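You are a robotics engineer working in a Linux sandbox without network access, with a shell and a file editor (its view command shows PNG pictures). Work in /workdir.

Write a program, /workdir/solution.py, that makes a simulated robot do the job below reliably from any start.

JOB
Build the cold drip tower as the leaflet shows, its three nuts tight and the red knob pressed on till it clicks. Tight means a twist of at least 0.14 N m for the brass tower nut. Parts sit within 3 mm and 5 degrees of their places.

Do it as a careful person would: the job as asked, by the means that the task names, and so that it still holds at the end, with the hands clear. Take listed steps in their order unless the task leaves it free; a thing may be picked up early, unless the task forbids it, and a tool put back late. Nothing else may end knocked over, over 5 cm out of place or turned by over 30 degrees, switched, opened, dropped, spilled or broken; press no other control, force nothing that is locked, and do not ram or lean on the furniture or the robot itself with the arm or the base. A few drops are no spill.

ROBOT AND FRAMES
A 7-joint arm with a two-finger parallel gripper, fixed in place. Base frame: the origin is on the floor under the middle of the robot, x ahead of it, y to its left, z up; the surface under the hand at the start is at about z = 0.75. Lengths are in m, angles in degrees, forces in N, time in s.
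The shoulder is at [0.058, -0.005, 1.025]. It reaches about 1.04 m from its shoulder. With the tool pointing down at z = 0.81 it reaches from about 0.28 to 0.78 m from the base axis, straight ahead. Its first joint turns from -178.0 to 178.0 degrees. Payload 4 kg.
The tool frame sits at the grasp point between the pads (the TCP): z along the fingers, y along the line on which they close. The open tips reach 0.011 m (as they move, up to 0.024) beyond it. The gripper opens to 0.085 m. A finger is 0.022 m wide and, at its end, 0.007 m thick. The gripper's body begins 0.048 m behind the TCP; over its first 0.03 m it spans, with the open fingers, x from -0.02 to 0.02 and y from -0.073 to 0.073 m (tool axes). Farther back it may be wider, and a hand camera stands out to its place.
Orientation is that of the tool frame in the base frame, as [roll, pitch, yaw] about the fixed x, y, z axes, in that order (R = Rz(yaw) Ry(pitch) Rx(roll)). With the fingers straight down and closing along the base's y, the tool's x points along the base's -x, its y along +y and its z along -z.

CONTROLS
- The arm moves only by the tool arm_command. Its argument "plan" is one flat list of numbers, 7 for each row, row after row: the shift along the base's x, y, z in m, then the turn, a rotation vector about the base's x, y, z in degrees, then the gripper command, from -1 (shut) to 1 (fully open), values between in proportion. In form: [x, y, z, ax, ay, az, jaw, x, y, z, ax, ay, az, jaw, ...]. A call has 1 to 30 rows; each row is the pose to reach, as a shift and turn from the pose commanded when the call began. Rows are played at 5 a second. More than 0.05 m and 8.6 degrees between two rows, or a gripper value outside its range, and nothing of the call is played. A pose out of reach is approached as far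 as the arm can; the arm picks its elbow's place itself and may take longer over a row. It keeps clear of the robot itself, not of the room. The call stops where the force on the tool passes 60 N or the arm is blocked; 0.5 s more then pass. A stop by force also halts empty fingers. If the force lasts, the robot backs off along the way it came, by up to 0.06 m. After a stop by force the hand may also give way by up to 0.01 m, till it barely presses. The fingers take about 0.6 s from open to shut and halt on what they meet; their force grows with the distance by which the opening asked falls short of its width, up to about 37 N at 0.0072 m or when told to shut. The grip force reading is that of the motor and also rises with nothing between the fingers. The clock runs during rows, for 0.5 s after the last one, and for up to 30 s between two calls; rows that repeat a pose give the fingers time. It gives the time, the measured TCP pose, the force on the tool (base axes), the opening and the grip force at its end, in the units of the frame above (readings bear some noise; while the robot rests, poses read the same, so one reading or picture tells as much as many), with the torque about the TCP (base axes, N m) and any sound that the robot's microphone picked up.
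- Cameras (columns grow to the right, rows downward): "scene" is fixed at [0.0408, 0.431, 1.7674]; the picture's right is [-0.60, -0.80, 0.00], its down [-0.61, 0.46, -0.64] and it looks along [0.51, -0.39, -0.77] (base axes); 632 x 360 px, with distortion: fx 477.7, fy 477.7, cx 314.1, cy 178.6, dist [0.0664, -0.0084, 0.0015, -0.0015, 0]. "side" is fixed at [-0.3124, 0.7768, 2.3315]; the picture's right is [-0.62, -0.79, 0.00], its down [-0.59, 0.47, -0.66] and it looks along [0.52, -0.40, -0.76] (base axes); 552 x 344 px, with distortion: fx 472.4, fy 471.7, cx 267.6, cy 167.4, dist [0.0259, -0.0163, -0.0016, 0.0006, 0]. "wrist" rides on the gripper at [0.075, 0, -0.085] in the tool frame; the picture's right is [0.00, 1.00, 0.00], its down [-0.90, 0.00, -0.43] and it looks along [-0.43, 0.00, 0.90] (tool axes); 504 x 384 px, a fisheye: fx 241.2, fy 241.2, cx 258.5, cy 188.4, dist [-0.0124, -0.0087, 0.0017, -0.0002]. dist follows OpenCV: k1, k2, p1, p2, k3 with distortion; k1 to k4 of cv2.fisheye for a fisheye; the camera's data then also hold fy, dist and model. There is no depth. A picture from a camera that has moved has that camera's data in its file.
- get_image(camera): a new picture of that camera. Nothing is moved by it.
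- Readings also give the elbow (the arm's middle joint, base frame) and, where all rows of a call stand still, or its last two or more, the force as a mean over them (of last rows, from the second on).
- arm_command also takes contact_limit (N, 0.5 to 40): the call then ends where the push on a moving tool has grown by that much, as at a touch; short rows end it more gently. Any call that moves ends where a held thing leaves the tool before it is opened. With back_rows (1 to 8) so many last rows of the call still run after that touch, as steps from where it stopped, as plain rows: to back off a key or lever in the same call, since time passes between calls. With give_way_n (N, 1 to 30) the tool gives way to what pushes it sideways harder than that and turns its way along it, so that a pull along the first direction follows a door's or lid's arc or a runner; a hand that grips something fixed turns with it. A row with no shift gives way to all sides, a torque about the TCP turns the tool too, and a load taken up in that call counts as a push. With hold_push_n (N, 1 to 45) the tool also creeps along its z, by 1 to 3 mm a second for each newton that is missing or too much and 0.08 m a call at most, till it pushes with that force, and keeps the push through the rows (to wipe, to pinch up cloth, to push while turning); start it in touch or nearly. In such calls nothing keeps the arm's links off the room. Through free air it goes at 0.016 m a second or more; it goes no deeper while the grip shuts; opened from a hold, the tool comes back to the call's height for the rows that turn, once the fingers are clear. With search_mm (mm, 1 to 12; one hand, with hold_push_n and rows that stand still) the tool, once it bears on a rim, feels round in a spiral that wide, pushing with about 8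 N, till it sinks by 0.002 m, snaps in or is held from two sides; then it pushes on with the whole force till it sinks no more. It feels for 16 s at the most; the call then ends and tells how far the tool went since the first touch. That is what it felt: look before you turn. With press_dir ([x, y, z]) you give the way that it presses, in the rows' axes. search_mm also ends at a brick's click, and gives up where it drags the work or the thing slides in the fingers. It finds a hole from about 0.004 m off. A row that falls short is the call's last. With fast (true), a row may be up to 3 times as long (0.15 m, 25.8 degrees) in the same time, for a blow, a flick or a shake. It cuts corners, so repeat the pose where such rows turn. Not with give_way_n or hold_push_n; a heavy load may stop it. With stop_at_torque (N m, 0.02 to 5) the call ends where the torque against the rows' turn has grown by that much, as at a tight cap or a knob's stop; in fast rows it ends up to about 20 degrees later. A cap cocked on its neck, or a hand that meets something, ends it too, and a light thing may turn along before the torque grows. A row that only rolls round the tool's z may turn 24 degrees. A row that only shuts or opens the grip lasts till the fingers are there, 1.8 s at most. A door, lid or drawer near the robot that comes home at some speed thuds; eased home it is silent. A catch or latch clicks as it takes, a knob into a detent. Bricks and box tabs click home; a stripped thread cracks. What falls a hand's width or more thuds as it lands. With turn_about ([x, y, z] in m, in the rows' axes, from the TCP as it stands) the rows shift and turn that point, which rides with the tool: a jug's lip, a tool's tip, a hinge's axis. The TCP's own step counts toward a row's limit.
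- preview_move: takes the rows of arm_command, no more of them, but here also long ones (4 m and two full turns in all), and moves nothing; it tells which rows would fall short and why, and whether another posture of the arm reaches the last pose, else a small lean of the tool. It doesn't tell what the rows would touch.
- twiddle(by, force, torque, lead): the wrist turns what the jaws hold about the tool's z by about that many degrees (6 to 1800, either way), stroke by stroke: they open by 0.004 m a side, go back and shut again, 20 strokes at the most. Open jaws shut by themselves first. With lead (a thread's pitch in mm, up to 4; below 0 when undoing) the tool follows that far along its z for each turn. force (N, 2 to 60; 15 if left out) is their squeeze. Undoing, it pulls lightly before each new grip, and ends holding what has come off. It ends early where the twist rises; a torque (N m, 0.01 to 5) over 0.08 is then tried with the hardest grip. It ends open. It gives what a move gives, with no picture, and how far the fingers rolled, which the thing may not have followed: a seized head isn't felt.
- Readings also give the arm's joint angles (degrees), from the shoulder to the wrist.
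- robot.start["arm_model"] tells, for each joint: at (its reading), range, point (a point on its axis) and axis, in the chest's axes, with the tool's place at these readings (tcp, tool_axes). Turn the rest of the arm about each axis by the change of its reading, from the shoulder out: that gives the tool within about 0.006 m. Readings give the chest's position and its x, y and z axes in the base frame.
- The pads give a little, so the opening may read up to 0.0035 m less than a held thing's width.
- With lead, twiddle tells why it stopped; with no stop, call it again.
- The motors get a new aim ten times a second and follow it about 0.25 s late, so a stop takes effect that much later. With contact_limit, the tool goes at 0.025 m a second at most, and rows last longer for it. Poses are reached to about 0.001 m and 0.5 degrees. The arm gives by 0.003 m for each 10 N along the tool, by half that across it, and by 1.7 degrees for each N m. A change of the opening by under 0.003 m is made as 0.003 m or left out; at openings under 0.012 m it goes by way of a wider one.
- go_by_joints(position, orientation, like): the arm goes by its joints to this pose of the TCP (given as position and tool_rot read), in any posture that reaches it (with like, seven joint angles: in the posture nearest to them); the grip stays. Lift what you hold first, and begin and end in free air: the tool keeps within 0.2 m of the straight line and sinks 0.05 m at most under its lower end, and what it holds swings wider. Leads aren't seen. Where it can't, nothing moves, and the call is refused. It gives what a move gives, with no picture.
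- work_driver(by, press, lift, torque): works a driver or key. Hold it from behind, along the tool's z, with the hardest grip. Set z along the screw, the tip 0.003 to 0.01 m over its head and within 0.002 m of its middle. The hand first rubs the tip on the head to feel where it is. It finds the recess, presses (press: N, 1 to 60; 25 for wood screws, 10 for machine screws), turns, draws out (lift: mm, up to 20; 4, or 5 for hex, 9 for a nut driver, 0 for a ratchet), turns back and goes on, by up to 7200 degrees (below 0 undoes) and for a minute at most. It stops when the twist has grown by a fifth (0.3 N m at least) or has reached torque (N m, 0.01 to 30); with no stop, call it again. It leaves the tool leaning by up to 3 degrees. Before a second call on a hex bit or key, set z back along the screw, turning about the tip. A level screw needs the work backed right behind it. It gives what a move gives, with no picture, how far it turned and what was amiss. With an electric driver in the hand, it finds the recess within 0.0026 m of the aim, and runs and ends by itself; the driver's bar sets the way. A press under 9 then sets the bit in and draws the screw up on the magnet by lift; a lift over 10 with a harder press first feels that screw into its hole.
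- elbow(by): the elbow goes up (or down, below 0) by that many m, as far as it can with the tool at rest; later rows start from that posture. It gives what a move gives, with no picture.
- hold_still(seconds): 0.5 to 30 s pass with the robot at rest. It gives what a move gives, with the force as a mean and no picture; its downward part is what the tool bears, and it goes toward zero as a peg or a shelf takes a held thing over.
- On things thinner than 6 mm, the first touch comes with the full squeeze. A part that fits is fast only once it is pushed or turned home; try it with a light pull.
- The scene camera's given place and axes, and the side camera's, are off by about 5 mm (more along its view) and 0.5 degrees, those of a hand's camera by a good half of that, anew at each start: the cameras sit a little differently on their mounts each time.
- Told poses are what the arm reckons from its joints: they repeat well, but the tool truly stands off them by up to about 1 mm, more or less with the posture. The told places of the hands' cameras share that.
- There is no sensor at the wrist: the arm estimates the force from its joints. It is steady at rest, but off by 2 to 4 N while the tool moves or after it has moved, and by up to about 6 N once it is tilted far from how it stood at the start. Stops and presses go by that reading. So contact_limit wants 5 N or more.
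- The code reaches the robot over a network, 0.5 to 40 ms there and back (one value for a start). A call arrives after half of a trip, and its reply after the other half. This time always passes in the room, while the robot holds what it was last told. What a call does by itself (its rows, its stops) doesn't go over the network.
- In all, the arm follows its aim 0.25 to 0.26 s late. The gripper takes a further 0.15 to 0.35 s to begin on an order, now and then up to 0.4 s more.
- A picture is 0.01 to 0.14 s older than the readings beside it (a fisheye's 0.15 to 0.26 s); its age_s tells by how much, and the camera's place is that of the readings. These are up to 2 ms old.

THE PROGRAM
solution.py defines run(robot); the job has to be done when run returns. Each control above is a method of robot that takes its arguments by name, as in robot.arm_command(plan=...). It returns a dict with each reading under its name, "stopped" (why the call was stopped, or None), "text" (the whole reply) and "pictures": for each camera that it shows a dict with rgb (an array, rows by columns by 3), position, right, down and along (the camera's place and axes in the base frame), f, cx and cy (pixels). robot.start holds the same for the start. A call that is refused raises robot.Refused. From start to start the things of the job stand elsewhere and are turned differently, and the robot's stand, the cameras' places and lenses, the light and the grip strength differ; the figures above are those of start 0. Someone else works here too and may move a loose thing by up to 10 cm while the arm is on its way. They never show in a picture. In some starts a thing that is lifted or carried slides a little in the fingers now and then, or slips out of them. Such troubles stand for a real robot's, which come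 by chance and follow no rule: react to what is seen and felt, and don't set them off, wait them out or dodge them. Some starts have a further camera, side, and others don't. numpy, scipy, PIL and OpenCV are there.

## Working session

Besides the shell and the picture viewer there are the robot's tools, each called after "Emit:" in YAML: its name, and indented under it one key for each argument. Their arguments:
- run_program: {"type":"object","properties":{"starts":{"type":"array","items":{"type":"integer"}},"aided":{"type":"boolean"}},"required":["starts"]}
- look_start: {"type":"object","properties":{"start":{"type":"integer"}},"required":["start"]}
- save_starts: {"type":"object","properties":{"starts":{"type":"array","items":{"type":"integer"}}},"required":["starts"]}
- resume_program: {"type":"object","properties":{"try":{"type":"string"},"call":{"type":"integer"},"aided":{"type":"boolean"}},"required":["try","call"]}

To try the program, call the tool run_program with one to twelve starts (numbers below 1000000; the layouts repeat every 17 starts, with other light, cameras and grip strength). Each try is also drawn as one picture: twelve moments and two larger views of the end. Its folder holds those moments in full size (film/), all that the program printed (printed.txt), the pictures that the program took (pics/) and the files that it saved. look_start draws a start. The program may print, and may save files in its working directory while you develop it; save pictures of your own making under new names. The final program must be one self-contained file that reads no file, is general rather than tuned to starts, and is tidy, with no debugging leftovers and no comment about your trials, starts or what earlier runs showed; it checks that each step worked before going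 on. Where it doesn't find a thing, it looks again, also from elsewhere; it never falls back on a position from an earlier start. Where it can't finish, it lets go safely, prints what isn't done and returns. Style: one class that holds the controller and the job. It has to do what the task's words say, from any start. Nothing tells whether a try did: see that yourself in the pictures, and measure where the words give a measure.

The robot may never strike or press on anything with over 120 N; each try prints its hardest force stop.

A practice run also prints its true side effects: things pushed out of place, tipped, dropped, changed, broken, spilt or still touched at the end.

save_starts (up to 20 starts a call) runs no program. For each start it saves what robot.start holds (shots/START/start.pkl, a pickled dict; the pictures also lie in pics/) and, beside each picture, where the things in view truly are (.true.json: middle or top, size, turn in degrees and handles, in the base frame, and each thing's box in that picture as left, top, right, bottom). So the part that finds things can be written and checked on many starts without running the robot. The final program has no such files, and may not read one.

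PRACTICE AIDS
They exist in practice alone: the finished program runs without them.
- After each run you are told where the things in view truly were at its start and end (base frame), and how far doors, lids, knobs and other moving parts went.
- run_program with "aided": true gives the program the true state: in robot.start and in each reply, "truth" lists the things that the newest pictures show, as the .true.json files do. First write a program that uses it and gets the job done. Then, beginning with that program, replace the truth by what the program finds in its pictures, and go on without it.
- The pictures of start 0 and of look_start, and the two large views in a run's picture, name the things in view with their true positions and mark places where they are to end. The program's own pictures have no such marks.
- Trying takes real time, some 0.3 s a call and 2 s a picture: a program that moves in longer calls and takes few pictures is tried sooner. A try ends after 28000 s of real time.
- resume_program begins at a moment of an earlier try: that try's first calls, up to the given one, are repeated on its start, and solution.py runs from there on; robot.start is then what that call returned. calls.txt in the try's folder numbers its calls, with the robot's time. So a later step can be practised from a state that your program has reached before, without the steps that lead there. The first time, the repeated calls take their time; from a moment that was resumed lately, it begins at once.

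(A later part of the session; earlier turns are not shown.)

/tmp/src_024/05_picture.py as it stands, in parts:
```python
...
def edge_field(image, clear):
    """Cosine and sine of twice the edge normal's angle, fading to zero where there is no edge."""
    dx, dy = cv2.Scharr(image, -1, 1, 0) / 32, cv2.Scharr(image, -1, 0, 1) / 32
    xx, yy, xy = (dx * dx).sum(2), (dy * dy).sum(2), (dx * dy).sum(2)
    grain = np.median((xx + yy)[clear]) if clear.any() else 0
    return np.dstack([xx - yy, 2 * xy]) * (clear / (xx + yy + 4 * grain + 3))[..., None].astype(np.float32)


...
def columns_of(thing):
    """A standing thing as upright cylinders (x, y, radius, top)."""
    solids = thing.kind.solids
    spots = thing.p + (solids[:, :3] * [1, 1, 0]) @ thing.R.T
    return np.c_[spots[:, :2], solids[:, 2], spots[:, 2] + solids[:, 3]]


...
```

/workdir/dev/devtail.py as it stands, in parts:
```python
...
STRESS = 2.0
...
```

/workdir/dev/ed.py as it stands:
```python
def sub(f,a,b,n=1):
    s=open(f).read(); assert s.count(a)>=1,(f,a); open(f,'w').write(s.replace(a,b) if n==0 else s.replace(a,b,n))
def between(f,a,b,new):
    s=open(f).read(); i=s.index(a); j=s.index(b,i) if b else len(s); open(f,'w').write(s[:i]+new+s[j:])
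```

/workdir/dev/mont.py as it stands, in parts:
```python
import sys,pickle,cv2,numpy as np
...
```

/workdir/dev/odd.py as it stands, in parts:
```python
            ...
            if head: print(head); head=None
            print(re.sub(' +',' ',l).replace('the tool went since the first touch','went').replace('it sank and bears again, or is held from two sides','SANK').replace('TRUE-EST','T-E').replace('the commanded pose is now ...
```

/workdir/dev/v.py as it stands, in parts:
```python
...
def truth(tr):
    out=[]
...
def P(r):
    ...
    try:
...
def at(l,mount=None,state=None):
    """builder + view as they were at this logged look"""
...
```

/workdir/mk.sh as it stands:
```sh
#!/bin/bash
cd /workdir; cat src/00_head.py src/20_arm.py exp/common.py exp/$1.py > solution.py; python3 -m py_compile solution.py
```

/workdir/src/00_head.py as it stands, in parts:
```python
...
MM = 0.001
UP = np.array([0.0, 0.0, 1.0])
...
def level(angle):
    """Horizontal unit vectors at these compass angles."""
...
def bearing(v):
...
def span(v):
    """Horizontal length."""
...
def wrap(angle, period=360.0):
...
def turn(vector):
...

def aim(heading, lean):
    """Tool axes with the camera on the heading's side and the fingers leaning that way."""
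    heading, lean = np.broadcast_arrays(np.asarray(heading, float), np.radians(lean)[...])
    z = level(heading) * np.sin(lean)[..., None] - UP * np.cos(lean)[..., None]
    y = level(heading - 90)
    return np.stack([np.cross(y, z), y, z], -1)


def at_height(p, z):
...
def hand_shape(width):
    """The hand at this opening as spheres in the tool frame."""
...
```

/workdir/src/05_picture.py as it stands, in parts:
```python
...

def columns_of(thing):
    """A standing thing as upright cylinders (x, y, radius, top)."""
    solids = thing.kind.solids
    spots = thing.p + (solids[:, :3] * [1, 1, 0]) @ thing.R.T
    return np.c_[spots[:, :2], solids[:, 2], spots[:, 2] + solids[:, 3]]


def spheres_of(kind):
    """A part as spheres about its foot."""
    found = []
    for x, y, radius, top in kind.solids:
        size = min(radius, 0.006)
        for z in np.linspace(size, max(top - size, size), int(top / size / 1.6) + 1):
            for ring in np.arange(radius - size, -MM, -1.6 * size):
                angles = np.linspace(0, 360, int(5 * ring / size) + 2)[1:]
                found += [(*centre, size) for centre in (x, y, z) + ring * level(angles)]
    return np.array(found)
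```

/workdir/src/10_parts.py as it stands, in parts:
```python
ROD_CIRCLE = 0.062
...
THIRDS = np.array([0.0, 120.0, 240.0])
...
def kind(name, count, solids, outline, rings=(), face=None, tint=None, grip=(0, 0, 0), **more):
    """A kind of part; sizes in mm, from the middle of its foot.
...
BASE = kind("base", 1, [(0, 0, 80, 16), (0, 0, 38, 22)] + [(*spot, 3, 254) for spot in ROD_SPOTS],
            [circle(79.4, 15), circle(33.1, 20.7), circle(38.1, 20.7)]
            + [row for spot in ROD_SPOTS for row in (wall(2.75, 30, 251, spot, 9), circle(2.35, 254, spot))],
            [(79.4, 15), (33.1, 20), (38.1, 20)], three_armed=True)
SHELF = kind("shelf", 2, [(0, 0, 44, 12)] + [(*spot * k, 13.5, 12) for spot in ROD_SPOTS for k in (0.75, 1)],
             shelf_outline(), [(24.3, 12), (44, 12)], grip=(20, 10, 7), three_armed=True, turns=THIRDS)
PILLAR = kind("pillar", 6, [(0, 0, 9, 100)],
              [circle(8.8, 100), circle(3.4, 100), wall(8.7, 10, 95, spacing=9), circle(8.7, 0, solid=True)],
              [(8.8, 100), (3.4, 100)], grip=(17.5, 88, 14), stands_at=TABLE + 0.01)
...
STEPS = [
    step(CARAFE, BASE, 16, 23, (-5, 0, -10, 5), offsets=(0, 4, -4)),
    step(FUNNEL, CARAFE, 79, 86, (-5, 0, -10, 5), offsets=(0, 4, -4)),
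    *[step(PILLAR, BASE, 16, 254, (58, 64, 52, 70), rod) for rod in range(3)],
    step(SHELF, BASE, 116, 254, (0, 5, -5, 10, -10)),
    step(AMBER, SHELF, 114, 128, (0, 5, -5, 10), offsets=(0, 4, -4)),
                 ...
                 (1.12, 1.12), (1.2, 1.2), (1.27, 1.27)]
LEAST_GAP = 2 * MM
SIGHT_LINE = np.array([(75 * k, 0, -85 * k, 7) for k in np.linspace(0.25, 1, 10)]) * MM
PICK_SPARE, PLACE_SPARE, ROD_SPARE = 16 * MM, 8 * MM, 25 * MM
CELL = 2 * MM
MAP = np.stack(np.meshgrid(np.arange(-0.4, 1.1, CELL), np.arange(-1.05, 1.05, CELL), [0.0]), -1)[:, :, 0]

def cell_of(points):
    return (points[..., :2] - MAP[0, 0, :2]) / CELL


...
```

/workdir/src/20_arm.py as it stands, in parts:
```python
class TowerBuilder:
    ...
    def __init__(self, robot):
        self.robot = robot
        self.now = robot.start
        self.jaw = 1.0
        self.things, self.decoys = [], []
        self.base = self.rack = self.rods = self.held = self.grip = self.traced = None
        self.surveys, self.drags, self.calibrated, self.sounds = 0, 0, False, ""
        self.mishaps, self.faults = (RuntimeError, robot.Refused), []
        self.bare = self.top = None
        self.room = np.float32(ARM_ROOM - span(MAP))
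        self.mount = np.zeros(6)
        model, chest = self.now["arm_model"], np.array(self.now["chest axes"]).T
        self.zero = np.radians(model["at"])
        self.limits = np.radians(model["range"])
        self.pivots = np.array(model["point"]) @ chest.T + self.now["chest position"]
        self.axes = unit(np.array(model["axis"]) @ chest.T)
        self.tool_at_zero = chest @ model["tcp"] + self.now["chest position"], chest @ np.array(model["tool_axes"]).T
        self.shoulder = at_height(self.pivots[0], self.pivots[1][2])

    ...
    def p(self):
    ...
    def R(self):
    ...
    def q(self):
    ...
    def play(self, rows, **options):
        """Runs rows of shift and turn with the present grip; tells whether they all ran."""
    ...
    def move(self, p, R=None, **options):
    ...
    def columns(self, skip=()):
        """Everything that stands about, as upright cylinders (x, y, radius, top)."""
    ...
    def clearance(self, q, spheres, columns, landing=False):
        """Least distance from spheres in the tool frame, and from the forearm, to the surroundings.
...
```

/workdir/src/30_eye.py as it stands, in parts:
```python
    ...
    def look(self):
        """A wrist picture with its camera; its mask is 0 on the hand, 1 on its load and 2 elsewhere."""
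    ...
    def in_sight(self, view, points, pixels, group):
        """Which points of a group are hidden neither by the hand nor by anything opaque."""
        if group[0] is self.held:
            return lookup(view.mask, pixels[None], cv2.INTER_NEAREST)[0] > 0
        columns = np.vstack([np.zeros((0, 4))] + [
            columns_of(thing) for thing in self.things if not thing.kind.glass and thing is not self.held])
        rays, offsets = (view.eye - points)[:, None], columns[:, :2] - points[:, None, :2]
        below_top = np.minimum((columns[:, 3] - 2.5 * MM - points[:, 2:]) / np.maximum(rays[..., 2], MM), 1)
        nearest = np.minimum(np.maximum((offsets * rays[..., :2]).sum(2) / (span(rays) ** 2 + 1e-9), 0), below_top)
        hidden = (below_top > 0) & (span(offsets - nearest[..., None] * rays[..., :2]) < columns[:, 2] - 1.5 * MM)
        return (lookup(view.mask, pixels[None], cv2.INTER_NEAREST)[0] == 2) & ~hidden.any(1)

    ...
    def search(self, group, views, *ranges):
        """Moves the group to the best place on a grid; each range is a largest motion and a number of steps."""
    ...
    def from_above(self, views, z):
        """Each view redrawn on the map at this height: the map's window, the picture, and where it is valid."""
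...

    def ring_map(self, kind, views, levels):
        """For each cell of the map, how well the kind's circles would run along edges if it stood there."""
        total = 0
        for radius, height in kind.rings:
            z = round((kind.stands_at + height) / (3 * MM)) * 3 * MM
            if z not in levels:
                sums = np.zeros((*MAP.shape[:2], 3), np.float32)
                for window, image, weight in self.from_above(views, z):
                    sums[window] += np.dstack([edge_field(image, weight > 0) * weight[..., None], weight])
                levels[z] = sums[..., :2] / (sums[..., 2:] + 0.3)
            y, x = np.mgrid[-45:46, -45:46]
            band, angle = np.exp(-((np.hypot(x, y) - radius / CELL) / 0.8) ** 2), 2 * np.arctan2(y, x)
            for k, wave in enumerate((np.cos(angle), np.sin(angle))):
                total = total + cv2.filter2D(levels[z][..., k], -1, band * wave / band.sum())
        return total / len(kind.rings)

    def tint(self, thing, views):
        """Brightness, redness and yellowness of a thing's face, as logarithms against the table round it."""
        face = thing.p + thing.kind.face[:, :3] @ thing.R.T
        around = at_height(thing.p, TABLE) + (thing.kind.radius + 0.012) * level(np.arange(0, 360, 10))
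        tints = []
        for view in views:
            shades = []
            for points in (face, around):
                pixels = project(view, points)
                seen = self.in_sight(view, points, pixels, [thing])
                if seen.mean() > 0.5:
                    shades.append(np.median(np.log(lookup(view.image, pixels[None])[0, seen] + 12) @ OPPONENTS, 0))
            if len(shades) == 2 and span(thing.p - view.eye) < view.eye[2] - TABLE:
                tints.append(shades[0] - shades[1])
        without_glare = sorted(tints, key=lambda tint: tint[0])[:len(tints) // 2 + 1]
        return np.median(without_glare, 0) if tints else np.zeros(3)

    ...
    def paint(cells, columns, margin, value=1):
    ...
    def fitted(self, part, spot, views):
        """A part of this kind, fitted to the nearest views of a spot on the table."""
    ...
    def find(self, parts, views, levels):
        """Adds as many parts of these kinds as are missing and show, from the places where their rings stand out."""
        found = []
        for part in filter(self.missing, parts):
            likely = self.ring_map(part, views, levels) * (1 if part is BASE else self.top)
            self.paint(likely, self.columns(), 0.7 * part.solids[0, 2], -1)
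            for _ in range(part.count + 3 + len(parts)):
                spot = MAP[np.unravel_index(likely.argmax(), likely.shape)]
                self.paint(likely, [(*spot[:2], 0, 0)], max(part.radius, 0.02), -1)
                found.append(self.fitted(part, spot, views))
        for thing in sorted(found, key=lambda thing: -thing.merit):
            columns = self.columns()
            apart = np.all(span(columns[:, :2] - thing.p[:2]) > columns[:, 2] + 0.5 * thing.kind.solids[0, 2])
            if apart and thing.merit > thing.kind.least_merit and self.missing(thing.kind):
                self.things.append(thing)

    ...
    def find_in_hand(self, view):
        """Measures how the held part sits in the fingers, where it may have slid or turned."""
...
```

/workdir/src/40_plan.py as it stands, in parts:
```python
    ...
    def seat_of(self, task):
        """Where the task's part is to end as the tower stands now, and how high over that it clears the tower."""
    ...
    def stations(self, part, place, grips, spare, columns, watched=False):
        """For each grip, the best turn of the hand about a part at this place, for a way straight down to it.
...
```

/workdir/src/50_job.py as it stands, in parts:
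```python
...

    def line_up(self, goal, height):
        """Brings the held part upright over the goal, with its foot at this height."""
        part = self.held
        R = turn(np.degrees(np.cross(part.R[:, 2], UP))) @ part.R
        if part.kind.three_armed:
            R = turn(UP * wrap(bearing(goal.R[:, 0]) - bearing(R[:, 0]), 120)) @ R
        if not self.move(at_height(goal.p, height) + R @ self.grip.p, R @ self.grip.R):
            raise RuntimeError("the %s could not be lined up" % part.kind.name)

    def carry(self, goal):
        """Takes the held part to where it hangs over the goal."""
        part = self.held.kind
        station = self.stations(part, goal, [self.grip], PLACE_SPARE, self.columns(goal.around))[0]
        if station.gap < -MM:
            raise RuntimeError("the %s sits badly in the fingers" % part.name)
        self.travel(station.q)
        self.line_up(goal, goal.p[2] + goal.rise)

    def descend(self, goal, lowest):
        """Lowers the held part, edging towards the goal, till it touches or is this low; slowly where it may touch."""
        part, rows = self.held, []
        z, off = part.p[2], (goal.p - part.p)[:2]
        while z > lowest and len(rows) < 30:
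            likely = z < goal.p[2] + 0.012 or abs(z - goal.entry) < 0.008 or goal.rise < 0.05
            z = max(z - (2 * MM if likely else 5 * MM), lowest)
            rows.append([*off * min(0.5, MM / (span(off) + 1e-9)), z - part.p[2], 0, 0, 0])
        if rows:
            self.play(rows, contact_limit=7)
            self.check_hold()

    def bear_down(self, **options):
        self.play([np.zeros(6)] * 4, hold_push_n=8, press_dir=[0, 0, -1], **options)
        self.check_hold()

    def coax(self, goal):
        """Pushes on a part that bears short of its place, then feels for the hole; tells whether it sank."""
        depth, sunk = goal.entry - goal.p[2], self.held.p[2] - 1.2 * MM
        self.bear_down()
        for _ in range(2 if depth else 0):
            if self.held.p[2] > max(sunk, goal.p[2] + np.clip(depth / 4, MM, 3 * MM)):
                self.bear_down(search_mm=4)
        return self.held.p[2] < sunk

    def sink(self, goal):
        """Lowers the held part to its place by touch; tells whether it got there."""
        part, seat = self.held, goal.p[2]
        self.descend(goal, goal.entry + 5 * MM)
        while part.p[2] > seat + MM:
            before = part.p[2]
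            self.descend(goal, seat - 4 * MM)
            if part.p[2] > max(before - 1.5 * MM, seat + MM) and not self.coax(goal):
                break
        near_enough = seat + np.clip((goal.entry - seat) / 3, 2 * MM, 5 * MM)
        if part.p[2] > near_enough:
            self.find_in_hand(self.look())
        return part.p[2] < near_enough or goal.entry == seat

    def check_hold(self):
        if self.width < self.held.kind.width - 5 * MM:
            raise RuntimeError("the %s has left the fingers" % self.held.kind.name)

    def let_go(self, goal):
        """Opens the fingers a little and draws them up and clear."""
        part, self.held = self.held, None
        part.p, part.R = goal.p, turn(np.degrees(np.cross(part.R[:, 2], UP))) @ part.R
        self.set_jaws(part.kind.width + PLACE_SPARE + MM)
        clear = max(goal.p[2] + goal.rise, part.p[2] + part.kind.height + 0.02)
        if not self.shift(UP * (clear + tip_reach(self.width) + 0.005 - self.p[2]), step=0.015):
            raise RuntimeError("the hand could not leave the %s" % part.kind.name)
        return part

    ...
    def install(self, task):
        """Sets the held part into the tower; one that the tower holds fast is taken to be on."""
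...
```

```bash
cd /workdir && cat > dev/sinks.py <<'EOF'
"""one line per install: stress, what it took, final offset, truth after"""
import sys,re
for r in sys.argv[1:]:
    print('=====',r); line=''
    for l in open('/workdir/runs/%s/dev.txt'%r):
        if ' PICK ' in l:
            if line and any(k in line for k in('S','!','P')): print(line)
            line=l.split()[2][:6].lower()+' '; continue
        m=re.search(r'BEAR (search)? *\[([^\]]*)\] foot ([\d.]+)',l)
        if m: line+=' %s(%s>%s)'%('S' if m[1] else 'P',','.join('%.0f'%float(x) for x in m[2].split()[:2]) if m[1] else '',m[3][:-2] )
        m=re.search(r'sink (\w+) off \[([^\]]*)\]',l)
        if m: line+=' %s z%s'%('ok' if m[1]=='True' else '!fail',m[2].split()[2])
        if 'MISHAP' in l or 'NOTE' in l: line+=' !'+l[12:40].strip()
        m=re.search(r'confirm (?!base).* agree (-?[\d.]+).*TRUE-EST \[([^\]]*)\] tilt (\d+)',l)
        if m and 'ok' in line: line+=' [a%s dz%s t%s]'%(m[1],m[2].split()[2],m[3])
    print(line[:200])
EOF
python3 dev/sinks.py 026_start{53,43,49,63,40,41} | cut -c1-150
```

```text
===== 026_start53
carafe  P(>766) ok z0.2 [a0.85 dz0. t0]
funnel  P(>835) S(0,-2>828) ok z-0.6 [a0.83 dz-0.5 t0]
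pillar  P(>1004) S(-2,-1>917) P(>812) P(>766) ok z0.3 [a0.51 dz0. t0]
pillar  P(>1004) S(1,5>990) P(>976) ok z0. [a0.52 dz0. t0]
pillar  P(>1003) S(-2,-2>989) P(>981) ok z-0.9 [a0.67 dz0. t0]
shelf  P(>989) S(-4,0>901) P(>897) S(-4,-10>899) S(4,3>898) !fail z33.1 !draw_out True P(>1003) S(1,-4>999) ok z-0.8 [a0.83 dz0. t0]
amber  P(>877) S(-2,-3>864) ok z0.9 [a0.83 dz0. t0]
dish  P(>925) S(1,5>921) ok z-1.1 [a0.72 dz-0.2 t0]
pillar  P(>1004) S(-1,-3>918) ok z0.2 [a0.55 dz0. t0]
nut  P(>1004) S(-1,3>996) ok z0.5
nut  P(>1003) S(2,-1>995) ok z0.2
blue  P(>989) S(-2,-8>985) P(>985) S(-3,0>971) P(>971) ok z1. [a0.85 dz0. t0]
knob  P(>1073) S(1,4>1064) ok z-0.1
===== 026_start43
funnel  P(>835) S(1,2>829) ok z0.2 [a0.77 dz-0.5 t0]
pillar  P(>1004) S(-2,-1>990) P(>990) S(-3,2>979) P(>977) P(>965) S(1,-0>960) P(>958) S(2,0>911) P(>781) ok z0. [a0.48 dz0. t0]
shelf  P(>989) S(-3,-0>902) P(>896) S(-2,4>898) S(6,6>897) !fail z32.1 !draw_out True P(>1001) P(>995) S(-2,0>995) S(3,3>995) !fail z129. !draw_out Fa
amber  P(>873) S(-1,-3>863) ok z-0.2 [a0.78 dz0. t0]
dish  P(>925) S(-6,3>921) ok z-1.7 [a0.31 dz-0.2 t0]
pillar  P(>1003) S(2,-2>917) ok z-0.5 [a0.64 dz0. t0]
pillar  P(>1003) S(-2,5>918) ok z0.2 [a0.59 dz0. t0]
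pillar  P(>1003) S(-1,4>918) ok z0. [a0.62 dz0. t0]
shelf  P(>989) S(2,0>978) ok z0.2 [a0.78 dz0. t0]
nut  P(>1004) S(-3,2>995) ok z0.2
blue  P(>990) S(1,-3>981) P(>971) ok z1.2 [a0.82 dz0. t0]
knob  ok z-0.4
===== 026_start49
carafe  P(>769) S(2,2>765) ok z-0.4 [a0.71 dz0. t0]
funnel  P(>835) S(3,2>828) ok z-0.3 [a0.75 dz-0.5 t0]
pillar  P(>1003) S(3,0>918) P(>825) P(>776) ok z-0.7 [a0.50 dz0. t0]
pillar  P(>989) ok z-4. [a0.50 dz0. t0]
pillar  P(>1003) S(-3,-2>924) ok z-1.1 [a0.39 dz0. t0]
shelf  P(>1003) S(0,-1>918) ok z0.3 [a0.84 dz0. t0]
amber  P(>873) S(2,0>863) ok z-0.1 [a0.69 dz0. t0]
dish  !the dish is not where it was
dish  P(>925) S(-4,3>921) ok z-1.3 [a0.56 dz-0.2 t0]
pillar  P(>996) ok z-0.5 [a0.54 dz0. t0]
pillar  P(>995) ok z0. [a0.61 dz0. t0]
pillar  P(>989) S(-1,-2>905) ok z-0.6 [a0.51 dz0. t0]
nut  P(>1004) S(-1,1>996) ok z0.5
nut  P(>1003) S(3,1>995) ok z0.
nut  P(>1004) S(-3,-0>995) ok z0.4
blue  P(>990) S(0,-1>971) ok z0.9 [a0.81 dz0. t0]
knob  P(>1073) S(2,-4>1064) ok z-0.1
===== 026_start63
nut  !stopped in row 2: the held t
funnel  P(>835) S(-2,-1>828) ok z-0.1 [a0.84 dz-0.5 t0]
pillar  P(>1004) S(-3,1>917) ok z-0.1 [a0.41 dz0. t0]
pillar  P(>1003) S(0,0>1003) S(5,4>933) P(>932) S(5,1>924) P(>923) S(-5,-6>838) ok z0.2 [a-0.07 dz-42. t90] [a-0.00 dz-42. t90] !the pillar is not in 
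pillar  P(>977) ok z-0.2 [a0.42 dz0. t0]
pillar  P(>1003) S(2,1>916) ok z-1. [a0.50 dz0. t0]
shelf  !stopped in row 2: the held t
shelf  P(>990) S(-1,4>903) P(>896) S(2,-4>896) S(-4,-1>898) !fail z32.4 !draw_out True P(>1003) S(1,1>1001) P(>1001) S(2,6>994) P(>992) S(-4,1>984) P(
pillar  P(>990) ok z-1.4 [a0.39 dz-12. t0]
pillar  ok z-3.4 [a0.30 dz-12. t0] !no pillar is to be seen !no pillar is to be seen !no pillar is to be seen !no pillar is to be seen
pillar  !the pillar is not where it w !no pillar is to be seen
===== 026_start40
carafe  P(>769) S(-4,-3>766) ok z0.8 [a0.77 dz0. t0]
funnel  P(>833) S(1,4>829) ok z0.1 [a0.79 dz0.5 t1]
pillar  P(>997) P(>816) ok z0.1 [a0.50 dz0. t0]
pillar  P(>1004) S(3,2>989) P(>979) ok z0.1 [a0.56 dz0. t0]
pillar  P(>1004) S(2,4>989) P(>989) S(-2,1>919) P(>836) ok z-0.7 [a0.45 dz0. t0]
shelf  P(>986) S(3,-1>904) P(>882) S(-4,2>881) P(>881) S(-2,4>880) S(-4,1>880) !fail z16. !draw_out True P(>1004) S(-7,-6>997) P(>996) S(5,-1>992) P(>
shelf  !the shelf is not where it wa
shelf  !the shelf is not where it wa
shelf  P(>1003) S(-1,-2>922) P(>909) S(-1,-0>864) ok z-1.7 [a0.82 dz0. t0]
amber  P(>878) S(-6,-5>874) P(>874) S(2,4>872) P(>865) ok z1.4 [a0.76 dz0. t0]
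dish  P(>925) S(-2,3>922) ok z-0.1 [a0.71 dz-0.2 t0]
pillar  P(>989) S(3,2>904) ok z-0.3 [a0.61 dz0. t0]
pillar  P(>1004) S(0,-4>989) ok z-0.1 [a0.67 dz0. t0]
pillar  ok z-0.1 [a0.55 dz0. t0] !no shelf is to be seen
shelf  !the shelf is not where it wa
shelf  !the shelf is not where it wa
shelf  !the shelf is not where it wa !no shelf is to be seen !no shelf is to be seen
===== 026_start41
nut  ok z-0.2 !stopped in row 23: the held
carafe  P(>769) S(-3,1>766) ok z0.5 [a0.85 dz0. t0]
funnel  P(>835) S(2,-2>829) ok z0.7 [a0.84 dz0.5 t1]
pillar  P(>1003) S(-1,-5>989) P(>989) S(2,1>904) ok z-0.3 [a0.44 dz0. t0]
pillar  !stopped in row 15: the held
pillar  P(>1004) S(-2,3>918) P(>847) P(>822) P(>807) P(>791) ok z-2.4 [a0.44 dz0. t0]
shelf  P(>1004) S(-1,2>990) P(>990) S(-3,2>913) P(>867) ok z1.9 [a0.83 dz0. t0]
filter  P(>881) S(-1,-3>867) ok z-0.3 [a0.76 dz0. t0]
dish  P(>925) S(1,4>921) ok z-1.6 [a0.73 dz-0.2 t0]
pillar  P(>990) S(0,-2>903) ok z-0.3 [a0.53 dz0. t0] !no pillar is to be seen !no pillar is to be seen !no pillar is to be seen !no pillar is to be se
```

```bash
cd /workdir && f(){ sed 's/> stopped in row//; s/the tool went since the first touch/went/; s/  */ /g' | grep -v "^ *[0-9]* > went" | cut -c1-150; }; awk '/PICK shelf/{n++} n==1' runs/026_start53/dev.txt | awk '/PICK amber/{exit} 1' | tail -n +6 | f | head -22; echo; awk '/PICK shelf/{n++} n==1' runs/026_start40/dev.txt | awk '/SURVEY/{exit} 1' | tail -n +6 | f | head -34; echo; awk '/PICK pillar/{n++} n==2' runs/026_start63/dev.txt | tail -n +6 | f | head -18
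```

```text
 526 stress [ 1. 1.7 -0. ]
 528 #62 sight agree 0.66 base agree 0.72 moved [ 0. -0.2] off base [0. 0.] TRUE-EST [0.1 0.6 0. ] tilt 0 yaw 0.7
 528 in hand agree 0.72>0.72 moved [ 0.3 0.2 -0.1] turn(tool) [ 0.1 -0.1 0.1] w21.5 TRUE-EST [ 0.2 0.1 -0.1] tilt 0 yaw -0.4
 528 stress [ 1.7 -1. 0. ]
 529 down to [ -0.1 -0.2 143.4]
 532 11: TOUCH foot [631.2 -40.7 989.5] F [-0.2 0.5 -0.3] w21.5
 533 3: TOUCH foot [631.2 -40.8 989.5] F [-0.5 0. 0.5] w21.5
 534 BEAR [ 0. 0.1 -0.1] foot 989.3 F [-3.8 -0.3 8.7]
 544 BEAR search [ -4. 0.1 -86.1] foot 901.2 F [ 0.3 -0.3 -0.4]
 546 3: TOUCH foot [631.1 -41.7 898. ] F [-0.1 -0.3 1.5] w21.5
 546 3: TOUCH foot [631.1 -41.6 897.9] F [-2.3 -1.7 1.1] w21.5
 548 BEAR [ 0.1 0.1 -0.1] foot 897.8 F [-2.5 -2.5 8.7]
 563 BEAR search [-4.3 -9.5 1.3] foot 899.7 F [9.1 4.5 7.5]
 569 BEAR search [ 3.7 3.4 -1.2] foot 898.5 F [-0.8 2.8 -0.2]
 570 in hand agree 0.50>0.55 moved [0. 0.1 0.6] turn(tool) [ 0.2 -0.5 0.2] w21.5 TRUE-EST [ 0.8 0.3 -0. ] tilt 5 yaw -0.5
 570 sink False off [ 0.1 -6.6 33.1] F [-0.5 3.2 -0.7]
 575 NOTE draw_out True
 576 #64 sight agree 0.44 base agree 0.60 moved [ 0.2 -0.6] off base [0. 0.] TRUE-EST [ 0.9 -3.9 0. ] tilt 0 yaw -2.1
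 576 in hand agree 0.54>0.72 moved [ 0.3 -0.2 -0.8] turn(tool) [-0.4 -0.9 0.3] w21.5 TRUE-EST [0.6 0.6 0. ] tilt 6 yaw 0.0
 576 stress [-2. 0.3 -0.2]
 578 down to [ -0.2 0.5 142.7]
 580 6: TOUCH foot [ 628.3 -42.4 1003.3] F [-0.9 0.1 1.2] w21.5

 495 stress [ 0.7 -1.9 0. ]
 497 #51 sight agree 0.60 base agree 0.63 moved [0.5 0.3] off base [0. 0.] TRUE-EST [-1. -0.3 0. ] tilt 0 yaw -0.4
 497 in hand agree 0.77>0.84 moved [ 0.3 0.5 -0.4] turn(tool) [ 0.1 -0.1 -0. ] w21.6 TRUE-EST [ 0.1 -0.2 0.2] tilt 0 yaw -0.5
 497 stress [-0.1 2. -0. ]
 498 down to [ -0.2 0.3 142.1]
 501 11: TOUCH foot [ 603.3 -109.3 988.3] F [ 0. 0. -0.1] w21.6
 502 3: TOUCH foot [ 603.7 -109.8 987.2] F [-0.3 -1.7 2.5] w21.6
 503 BEAR [-0.3 0.2 -0.7] foot 986.4 F [-1.2 -2.2 6.3]
 513 BEAR search [ 2.9 -0.6 -83.5] foot 904.8 F [0.5 0.3 1.1]
 515 7: TOUCH foot [ 603.2 -109.1 882.5] F [-0.4 -1.3 2.4] w21.6
 516 3: TOUCH foot [ 603.3 -109.3 882.4] F [-2.8 0.2 3.2] w21.6
 517 BEAR [ 0.1 -0.4 -0.2] foot 882.1 F [-4.7 0.9 8.2]
 534 BEAR search [-4.4 1.9 -0.9] foot 881.0 F [-3.4 -0.2 9.6]
 535 3: TOUCH foot [ 600.3 -109.3 881.4] F [ 0.3 -0.2 3. ] w21.6
 536 BEAR [0.9 0.4 0.3] foot 881.6 F [-0.5 -0.4 6.2]
 553 BEAR search [-1.6 4. -0.6] foot 880.8 F [ 4. -0.7 9.7]
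 570 BEAR search [-4. 1.4 -0.2] foot 880.8 F [0.4 1.1 3.7]
 570 in hand agree 0.51>0.63 moved [-0. 0.1 0.7] turn(tool) [-0.1 0.7 -0.2] w21.6 TRUE-EST [ 0.7 -0.4 -0.9] tilt 4 yaw -0.8
 570 sink False off [-7.2 6. 16. ] F [-1.4 0.6 12.7]
 576 NOTE draw_out True
 578 #53 sight agree 0.40 base agree 0.35 moved [-0.2 -0.1] off base [0. 0.] TRUE-EST [-7.8 3.9 0. ] tilt 0 yaw 4.9
 578 in hand agree 0.76>0.78 moved [ 0. -0.1 0.2] turn(tool) [-0.2 0.4 0. ] w21.6 TRUE-EST [ 0.6 0.1 -1.4] tilt 5 yaw -0.8
 578 stress [-1.6 1.2 0.3]
 579 down to [ -0.5 0.8 142.8]
 581 6: TOUCH foot [ 602.5 -108.4 1004.2] F [-0.3 -0.9 2. ] w21.6
 582 4: TOUCH foot [ 602.5 -108.4 1004.2] F [ 0.5 -0.6 1.6] w21.6
 584 BEAR [ 0.1 -0.1 -0.1] foot 1004.0 F [0. 0.1 7.3]
 600 BEAR search [ -6.7 -6.3 -10.7] foot 997.7 F [0.1 1.3 2.8]
 601 3: TOUCH foot [ 592.9 -115.1 997.1] F [0.6 0.7 1.3] w21.6
 602 BEAR [ 0.4 0.1 -0.2] foot 996.9 F [-0.3 0.2 7.8]
 619 BEAR search [ 4.7 -0.8 -4.7] foot 992.3 F [1. 3.3 8.3]
 624 22: TOUCH foot [ 596.4 -113.3 885.9] F [-2.8 1.3 2. ] w23.2
 625 3: TOUCH foot [ 596.7 -113.6 885.9] F [-2.5 1.9 2.6] w22.7
 626 BEAR [ 0.8 -0.7 0.2] foot 886.1 F [-4. 2.9 7.3]

 742 by joints False [ 21. -52. 83. 1. -110. -82. 53.]
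 745 stress [-0.7 -1.5 -1.1]
 747 #108 sight agree 0.52 base agree 0.56 moved [-0.1 0.2] off base [0. 0.] TRUE-EST [-0.2 -0.5 0. ] tilt 0 yaw 0.4
 747 in hand agree 0.62>0.67 moved [ 0.2 0. -0.3] turn(tool) [-0. 0.2 0. ] w16.3 TRUE-EST [-0.3 2.7 1.4] tilt 2
 747 stress [-0.3 -1.9 -0.5]
 748 down to [ -0.1 -0.6 242.9]
 750 6: TOUCH foot [ 502.3 -354.6 1003.4] F [ 1. 2.3 -1.6] w16.3
 751 3: TOUCH foot [ 502.2 -354.6 1003.4] F [ 1.5 2.5 -1.1] w16.3
 752 BEAR [-0.3 0.8 -0.2] foot 1003.3 F [0.6 4. 8.9]
 769 BEAR search [ 0.4 0.3 -0.2] foot 1003.1 F [0.3 1.7 7.2]
 781 BEAR search [ 4.8 4. -69.6] foot 933.0 F [ 0.8 2.8 -0.2]
 782 3: TOUCH foot [ 505.9 -340.4 932.8] F [ 0.2 2.7 -0.5] w16.3
 784 BEAR [ 0. 0.2 -0.2] foot 932.6 F [-0.2 2.4 7.5]
 798 BEAR search [ 4.8 0.8 -8. ] foot 924.6 F [ 0.7 2.2 -0.7]
 799 3: TOUCH foot [ 510.5 -340.7 923.5] F [ 1.3 1.8 -0.4] w16.3
 800 BEAR [ 0.2 0.3 -0.3] foot 923.2 F [2.4 0.4 7.5]
 818 BEAR search [ -5.1 -6.4 -86. ] foot 838.5 F [-1.5 0.8 -1.2]
 823 19: TOUCH foot [ 514.4 -337.3 766.2] F [-2.5 1.1 -0.7] w16.3
```

```bash
cd /workdir && cat > dev/t30.py <<'EOF'
exec(open('dev/v.py').read())
ims=[]
for r in ['026_start53','026_start43','026_start63','026_start40']:
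    ls=P(r)
    for n,l in ls.items():
        h=[x for x in l['things'] if x[4]]
        if l['tag']=='held' and h and h[0][0]=='shelf' and h[0][1][2]<.92:
            b,v=at(l); base=[t for t in truth(l['truth']) if t.kind is BASE][0]
            tips=at_height(base.p,1.004)+ROD_CIRCLE*level(THIRDS)@base.R.T
            print(r,n,'tips in tool',((tips-b.p)@b.R*1e3).round(0).tolist(),'gap %.1f'%(b.clearance(b.q[None],hand_shape(b.width),columns_of(base)[2:])[0]*1e3), 'lean %.0f'%np.degrees(np.arccos(-b.R[2,2])))
            ims.append(v.rgb); break
    t=STEPS[5]; b,v=at(ls[n-1]); g=b.seat_of(t); st=b.stations(SHELF,g,[b.grip],PLACE_SPARE,b.columns())[0]; print('   plan gap',st.gap*1e3, 'tips',((at_height(b.base.p,1.004)+ROD_CIRCLE*level(THIRDS)@b.base.R.T-st.p)@st.R*1e3).round(0).tolist())
cv2.imwrite('/tmp/a.png',np.vstack([np.hstack(ims[:2]),np.hstack(ims[2:4])])[...,::-1])
EOF
python3 dev/t30.py
```

```text
026_start53 63 tips in tool [[53.0, 18.0, -69.0], [30.0, -86.0, -78.0], [-49.0, -14.0, -83.0]] gap -161.1 lean 8
   plan gap -106.38050734996796 tips [[17.0, -92.0, -110.0], [-62.0, -19.0, -110.0], [41.0, 12.0, -110.0]]
026_start43 52 tips in tool [[49.0, -17.0, -73.0], [-51.0, 21.0, -83.0], [31.0, 89.0, -78.0]] gap -159.0 lean 5
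   plan gap -101.66225582361221 tips [[20.0, 92.0, -111.0], [42.0, -13.0, -110.0], [-60.0, 21.0, -110.0]]
026_start63 160 tips in tool [[-48.0, -10.0, -83.0], [53.0, 23.0, -68.0], [31.0, -82.0, -81.0]] gap -126.5 lean 9
   plan gap -73.15792143344879 tips [[-60.0, -20.0, -110.0], [42.0, 14.0, -110.0], [20.0, -92.0, -110.0]]
026_start40 52 tips in tool [[30.0, -7.0, -101.0], [-71.0, 27.0, -88.0], [9.0, 98.0, -93.0]] gap -165.6 lean 7
   plan gap -88.66720646619797 tips [[22.0, 92.0, -110.0], [42.0, -13.0, -110.0], [-59.0, 22.0, -111.0]]
```

View /tmp/a.png

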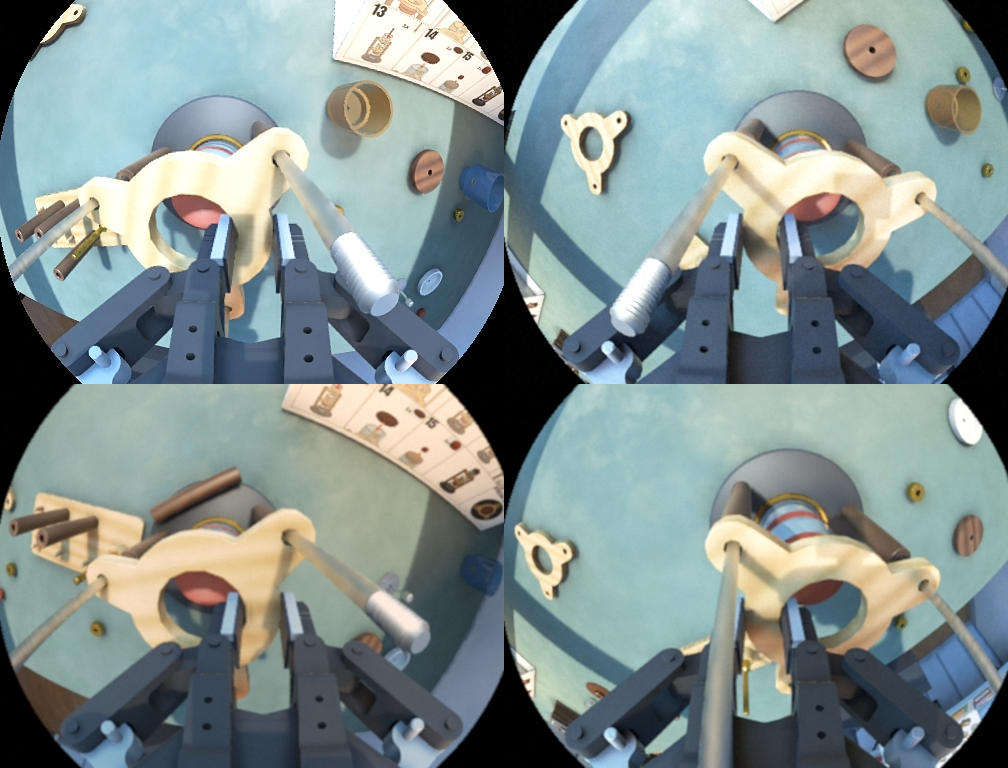

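```bash
cd /workdir && cat > dev/t31.py <<'EOF'
import re,glob,numpy as np
np.set_printoptions(precision=1,suppress=True)
V=lambda s:np.array([float(x) for x in s.split()])
for f in sorted(glob.glob('runs/026_*/dev.txt'))[:3]:
    foot=None
    for l in open(f):
        if ' PICK ' in l: name=l.split()[2]; lean=re.search(r'lean (\S+)',l)[1]
        m=re.search(r'foot \[([^\]]*)\]',l); t=int(l[:4])
        if m and 'since the first touch' in l: after=V(m[1]); why=l.split('|')[1][:50] if '|' in l else ''; dt=t-t0
        elif m: foot=V(m[1])
        m=re.search(r'BEAR search \[([^\]]*)\]',l)
        if m and name in('pillar','shelf','blue'): print(name,lean,'dt',dt,'tcp',V(m[1]),'foot',after-foot,why); foot=after
        t0=t if 'since the' not in l else t0
EOF
python3 dev/t31.py | cut -c1-140 | head -40
```

```text
pillar 58 dt 5 tcp [  2.8   1.8 -14.2] foot [  3.5   1.3 -14.4]  stopped in row 4: it sank and bears again, or is 
pillar 58 dt 9 tcp [  1.8   3.5 -14.5] foot [  4.5   2.3 -14.3]  stopped in row 4: it sank and bears again, or is 
pillar 58 dt 12 tcp [ -1.7   1.2 -70.8] foot [  1.    0.5 -70.4] 
shelf 0 dt 10 tcp [  2.9  -0.6 -83.5] foot [ -0.6   1.2 -82.4] 
shelf 0 dt 17 tcp [-4.4  1.9 -0.9] foot [-2.4 -0.4 -1.4] 
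shelf 0 dt 17 tcp [-1.6  4.  -0.6] foot [-1.6  5.8 -0.6] 
shelf 0 dt 17 tcp [-4.   1.4 -0.2] foot [-2.3 -0.8  0. ] 
shelf 0 dt 16 tcp [ -6.7  -6.3 -10.7] foot [-10.   -7.   -6.5]  stopped in row 4: it sank and bears again, or is 
shelf 0 dt 17 tcp [ 4.7 -0.8 -4.7] foot [ 3.6  1.3 -4.8] 
shelf 0 dt 17 tcp [-4.7  0.4  0.4] foot [-5.6  2.   0.8] 
shelf 10 dt 10 tcp [ -0.9  -1.6 -81.8] foot [ -3.9   0.4 -80.8]  stopped in row 4: it sank and bears again, or is 
shelf 10 dt 5 tcp [ -1.3  -0.4 -42.7] foot [  1.   -0.1 -45. ]  stopped in row 4: it sank and bears again, or is 
pillar 25 dt 8 tcp [  3.    1.9 -85.6] foot [ -1.5   0.3 -85.5] 
pillar 25 dt 7 tcp [  0.2  -4.3 -14.7] foot [  2.3  -2.7 -14.9]  stopped in row 4: it sank and bears again, or is 
pillar 58 dt 7 tcp [ -0.9  -4.8 -14.4] foot [  1.8  -3.9 -14.1]  stopped in row 4: it sank and bears again, or is 
pillar 58 dt 9 tcp [  1.9   1.1 -84.9] foot [  2.2  -1.1 -84.6] 
pillar 58 dt 11 tcp [ -1.5   2.9 -85.4] foot [ -3.1   0.3 -85.5] 
shelf 0 dt 3 tcp [ -1.2   1.6 -14.3] foot [ -1.    1.5 -14.2]  stopped in row 4: it sank and bears again, or is 
shelf 0 dt 9 tcp [ -3.4   1.5 -77.9] foot [ -0.1  -0.9 -76.3]  stopped in row 4: it sank and bears again, or is 
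pillar 25 dt 11 tcp [  0.   -2.  -86.6] foot [  6.1  -3.  -86.2] 
pillar 58 dt 5 tcp [ -2.5  -1.4 -14.3] foot [ -1.2  -1.5 -14.2]  stopped in row 4: it sank and bears again, or is 
pillar 58 dt 5 tcp [ -2.9   1.7 -11. ] foot [  0.4   1.5 -10.7]  stopped in row 4: it sank and bears again, or is 
pillar 58 dt 2 tcp [ 0.6 -0.1 -5.5] foot [ 0.2 -0.2 -5.7]  stopped in row 4: it sank and bears again, or is 
pillar 58 dt 10 tcp [  1.5   0.3 -47.6] foot [  1.6  -3.2 -47.4] 
shelf 0 dt 11 tcp [ -3.4  -0.5 -85.6] foot [  0.   -0.7 -87.7] 
shelf 0 dt 16 tcp [-2.4  4.1  1.6] foot [-1.6  4.1  1. ] 
shelf 0 dt 14 tcp [ 6.   5.5 -1.8] foot [ 2.5  6.1 -0.2] 
shelf 0 dt 17 tcp [-2.5  0.3 -0.5] foot [-3.4  0.5 -0.6] 
shelf 0 dt 16 tcp [ 3.4  2.7 -0.9] foot [ 2.6  2.8 -0.4] 
pillar 25 dt 12 tcp [  1.8  -2.  -86.2] foot [  4.2  -0.9 -86. ] 
pillar 25 dt 11 tcp [ -2.1   4.9 -86.1] foot [  6.4   0.9 -85.1] 
pillar 25 dt 11 tcp [ -0.8   4.2 -86.4] foot [  6.    1.6 -85.8] 
shelf 15 dt 4 tcp [  1.6   0.5 -11.9] foot [  1.5   0.4 -11.9]  stopped in row 4: it sank and bears again, or is 
blue 30 dt 11 tcp [ 0.7 -3.  -8.2] foot [ 0.3 -5.7 -8.3]  stopped in row 4: it sank and bears again, or is 
```

```bash
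cd /workdir && for r in runs/024_* runs/023_*; do awk -v r=${r#runs/} '/PICK/{if(s!="")print r, k, s; s=""; k=$3} (k=="shelf"||k=="pillar") && /BEAR/{match($0,/foot [0-9]+/); s=s" "($0~/search/?"S":($3!="0.0"?"C":"P")) substr($0,RSTART+5,RLENGTH-5)}' $r/dev.txt; done | awk '{key=$1" "$2; $1="";$2=""; a[key]=a[key]" |"$0} END{for(k in a) print k, a[k]}' | sort -k2,2 -k1,1 | cut -c1-200
```

```text
024_start21 pillar  |  P990 C989 S902
024_start25 pillar  |  P800 |  P989 C989 S920 |  P989 C983 S905 P894
024_start26 pillar  |  P1003 C954 |  P1004 C1004 S918
024_start34 pillar  |  P994
024_start46 pillar  |  P990 C989 S903 P844 P799 P783 P765 |  P1004 C1004 S917
024_start25 shelf  |  P979
024_start27 shelf  |  P991 C980 P979
024_start34 shelf  |  P989 C975
```

```bash
cd /workdir
python3 - <<'EOF'
exec(open('dev/ed.py').read())
J='src/50_job.py'
between(J,'    def line_up(self','    def carry(self','''    def line_up(self, goal, height, aside=np.zeros(3), yaw=0.0):
        """Brings the held part into the attitude of the goal and over it, with its foot at this height."""
        part = self.held
        R = squared(part.R, goal.R)
        if part.kind.three_armed:
            R = turn(UP * (wrap(bearing(goal.R[:, 0]) - bearing(R[:, 0]), 120) + yaw)) @ R
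        self.line = goal.p + aside
        if not self.move(at_height(self.line, height) + R @ self.grip.p, R @ self.grip.R):
            raise RuntimeError("the %s could not be lined up" % part.kind.name)

''')
between(J,'    def descend(self','    def sink(self','''    def descend(self, goal, lowest):
        """Lowers the held part, edging towards its line, till it touches or is this low; slowly where it may touch."""
        part, rows = self.held, []
        z, off = part.p[2], (self.line - part.p)[:2]
        while z > lowest and len(rows) < 30:
            likely = z < goal.p[2] + 0.012 or -0.018 < z - goal.entry < 0.008 or goal.rise < 0.05
            z = max(z - (2 * MM if likely else 5 * MM), lowest)
            rows.append([*off * min(0.5, MM / (span(off) + 1e-9)), z - part.p[2], 0, 0, 0])
        if rows:
            self.play(rows, contact_limit=7)
            self.check_hold()

    def bear_down(self, **options):
        self.play([np.zeros(6)] * 4, hold_push_n=8, press_dir=[0, 0, -1], **options)
        self.check_hold()

    def coax(self, goal, seated):
        """Pushes on a part that bears short of its place, then feels for the hole; tells whether it sank."""
        part, sunk = self.held, self.held.p[2] - 1.2 * MM
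        self.bear_down()
        for _ in range(2):
            if part.p[2] > max(sunk, seated):
                self.bear_down(search_mm=4)
                self.line_up(goal, part.p[2] + MM, (part.p - goal.p) / 2)
        return part.p[2] < sunk

    def hop(self, goal):
        """Lifts a part that has caught on a rod and tries it at places round about; tells whether it sank."""
        stuck, middle = self.held.p[2], self.line - goal.p
        for count, offset in enumerate(HOPS if stuck > goal.entry - 4 * MM else 0.6 * HOPS[:6]):
            self.line_up(goal, stuck + 3 * MM, middle + offset, (0, 0.8, -0.8)[count % 3])
            self.descend(goal, stuck - 5 * MM)
            if stuck - 3 * MM < self.held.p[2] and abs(self.held.p[2] - stuck) > 0.7 * MM:
                self.descend(goal, stuck - 5 * MM)
            if self.held.p[2] < stuck - 3 * MM:
                return True
        self.line_up(goal, stuck + MM, middle)
        return False

''')
between(J,'    def sink(self','    def check_hold','''    def sink(self, goal):
        """Lowers the held part to its place by touch; tells whether it got there."""
        part, seat, depth = self.held, goal.p[2], goal.entry - goal.p[2]
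        seated = seat + np.clip(depth / 4, MM, 3 * MM) if depth else np.inf
        self.descend(goal, goal.entry + 5 * MM)
        while part.p[2] > seat + MM:
            before = part.p[2]
            self.descend(goal, seat - 4 * MM)
            if part.p[2] > max(before - 1.5 * MM, seat + MM):
                on_rod = part.kind in (PILLAR, SHELF) and part.p[2] > seated
                if not (on_rod and self.hop(goal) or self.coax(goal, np.inf if on_rod else seated)):
                    break
        near_enough = seat + np.clip(depth / 3, 2 * MM, 5 * MM)
        if part.p[2] > near_enough:
            self.find_in_hand(self.look())
        return part.p[2] < near_enough or not depth

''')
sub(J,"part.p, part.R = goal.p, turn(np.degrees(np.cross(part.R[:, 2], UP))) @ part.R","part.p, part.R = goal.p, squared(part.R, goal.R)")
sub('src/00_head.py','def aim(heading','''def squared(R, like):
    """The axes R, tipped a little so that their z runs like that of the others."""
    return turn(np.degrees(np.cross(R[:, 2], like[:, 2]))) @ R


def aim(heading''')
sub('src/10_parts.py','LEAST_GAP = 2 * MM\n','''LEAST_GAP = 2 * MM
HOPS = np.vstack([1.5 * level(np.arange(0, 720, 120) + [0, 0, 0, 60, 60, 60]), 3 * level(np.arange(12) * 150.0)]) * MM
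''')
sub('src/20_arm.py','self.held = self.grip = self.traced = None','self.held = self.grip = self.traced = self.line = None')
between('src/05_picture.py','def columns_of','def spheres_of','''def slant_of(thing):
    """The sine of the angle by which a thing is off upright."""
    return span(thing.R[:, 2])


def middle_of(thing):
    return thing.p + thing.R[:, 2] * thing.kind.height / 2


def columns_of(thing):
    """A thing, standing or not, as upright cylinders (x, y, radius, top)."""
    (x, y, radius, top), slant, columns = thing.kind.solids.T, slant_of(thing), []
    for share in np.linspace(1, 0, 1 + int(slant * thing.kind.height / 0.008)):
        spots = thing.p + np.c_[x, y, top * share] @ thing.R.T
        columns.append(np.c_[spots[:, :2], radius, spots[:, 2] + radius * slant])
    return np.vstack(columns)


''')
E='src/30_eye.py'
sub(E,'''        columns = np.vstack([np.zeros((0, 4))] + [
            columns_of(thing) for thing in self.things if not thing.kind.glass and thing is not self.held])
''','''        columns = self.columns([thing for thing in self.things if thing.kind.glass or slant_of(thing) > 0.05])
''')
between(E,'    def ring_map(self','    def tint(self','''    def edge_map(self, views, levels, z, gap, normal):
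        """For each cell of the map, how well edges at this height run along a figure with its middle there.

        The figure is given for each cell of PATCH by its gap to the outline and the angle of the outline's normal."""
        z = round(z / (3 * MM)) * 3 * MM
        if z not in levels:
            sums = np.zeros((*MAP.shape[:2], 3), np.float32)
            for window, image, weight in self.from_above(views, z):
                sums[window] += np.dstack([edge_field(image, weight > 0) * weight[..., None], weight])
            levels[z] = sums[..., :2] / (sums[..., 2:] + 0.3)
        band, angle = np.exp(-(gap / CELL / 0.8) ** 2), np.radians(2 * normal)
        return sum(cv2.filter2D(levels[z][..., k], -1, band * wave / band.sum())
                   for k, wave in enumerate((np.cos(angle), np.sin(angle))))

    def ring_map(self, kind, views, levels, foot):
        """For each cell of the map, how well the kind's circles would run along edges if it stood there this high."""
        return np.mean([self.edge_map(views, levels, foot + height, span(PATCH) - radius, bearing(PATCH))
                        for radius, height in kind.rings], 0)

    def peaks(self, likely, count, apart):
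        """The cells at which a map is highest, each some way off the others."""
        for _ in range(count):
            cell = np.unravel_index(likely.argmax(), likely.shape)
            self.paint(likely, [(*MAP[cell][:2], 0, 0)], apart, -1)
            yield cell

''')
sub(E,'''            likely = self.ring_map(part, views, levels) * (1 if part is BASE else self.top)
            self.paint(likely, self.columns(), 0.7 * part.solids[0, 2], -1)
            for _ in range(part.count + 3 + len(parts)):
                spot = MAP[np.unravel_index(likely.argmax(), likely.shape)]
                self.paint(likely, [(*spot[:2], 0, 0)], max(part.radius, 0.02), -1)
                found.append(self.fitted(part, spot, views))
''','''            likely = self.ring_map(part, views, levels, part.stands_at) * (1 if part is BASE else self.top)
            self.paint(likely, self.columns(), 0.7 * part.solids[0, 2], -1)
            cells = self.peaks(likely, part.count + 3 + len(parts), max(part.radius, 0.02))
            found += [self.fitted(part, MAP[cell], views) for cell in cells]
''')
sub('src/10_parts.py','\n\ndef cell_of','PATCH = np.stack(np.meshgrid(*[np.arange(-45, 46) * CELL] * 2, [0.0]), -1)[:, :, 0]\n\n\ndef cell_of')
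EOF
grep -n "^MAP\|^PATCH" src/10_parts.py; python3 - <<'EOF'
import sys; sys.argv=['']
exec(open('/workdir/dev/v.py').read())
for r in ('026_start41','026_start63','026_start40'):
    ls=P(r); n=max(ls); print(r,n,''.join(ls[k]['tag'][0] for k in ls)[-130:])
    print([ {k:t[k] for k in('name','centre','tilt','yaw','foot_top_z')} for k in range(n-20,n) for t in ls[k]['truth'] if t['tilt']>2][:1])
EOF
```

```text
113:MAP = np.stack(np.meshgrid(np.arange(-0.4, 1.1, CELL), np.arange(-1.05, 1.05, CELL), [0.0]), -1)[:, :, 0]
114:PATCH = np.stack(np.meshgrid(*[np.arange(-45, 46) * CELL] * 2, [0.0]), -1)[:, :, 0]
026_start41 188 lhippplssssssssssssssppplhippplhippplhippplhippplhippplhippplhisssssssssssssssssssssssssssssssssssssssssssssssssssssssssssssssssss
[{'name': 'wooden pillar', 'centre': [0.429, -0.193, 0.768], 'tilt': 90, 'yaw': 152.0, 'foot_top_z': [0.757, 0.78]}]
026_start63 272 ssssssssssssppplhhhhhippplhippplhippplhiiiippplhiiiippplhiiiisssssssssssssssssssssssssssssssssssssssssssssssssssssspssssssssssssss
[{'name': 'wooden pillar', 'centre': [0.517, -0.398, 0.774], 'tilt': 90, 'yaw': -178.0, 'foot_top_z': [0.763, 0.786]}]
026_start40 214 ssssssssssssppplhippplhappplhippplhippplhippplhippplhippplhissssssssssssspssssssssssssspsssssssssssssspsssssssssssssssssssssssssss
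[{'name': 'ring shelf', 'centre': [0.654, -0.02, 0.767], 'tilt': 12, 'yaw': -56.0, 'foot_top_z': [0.744, 0.79]}]
```

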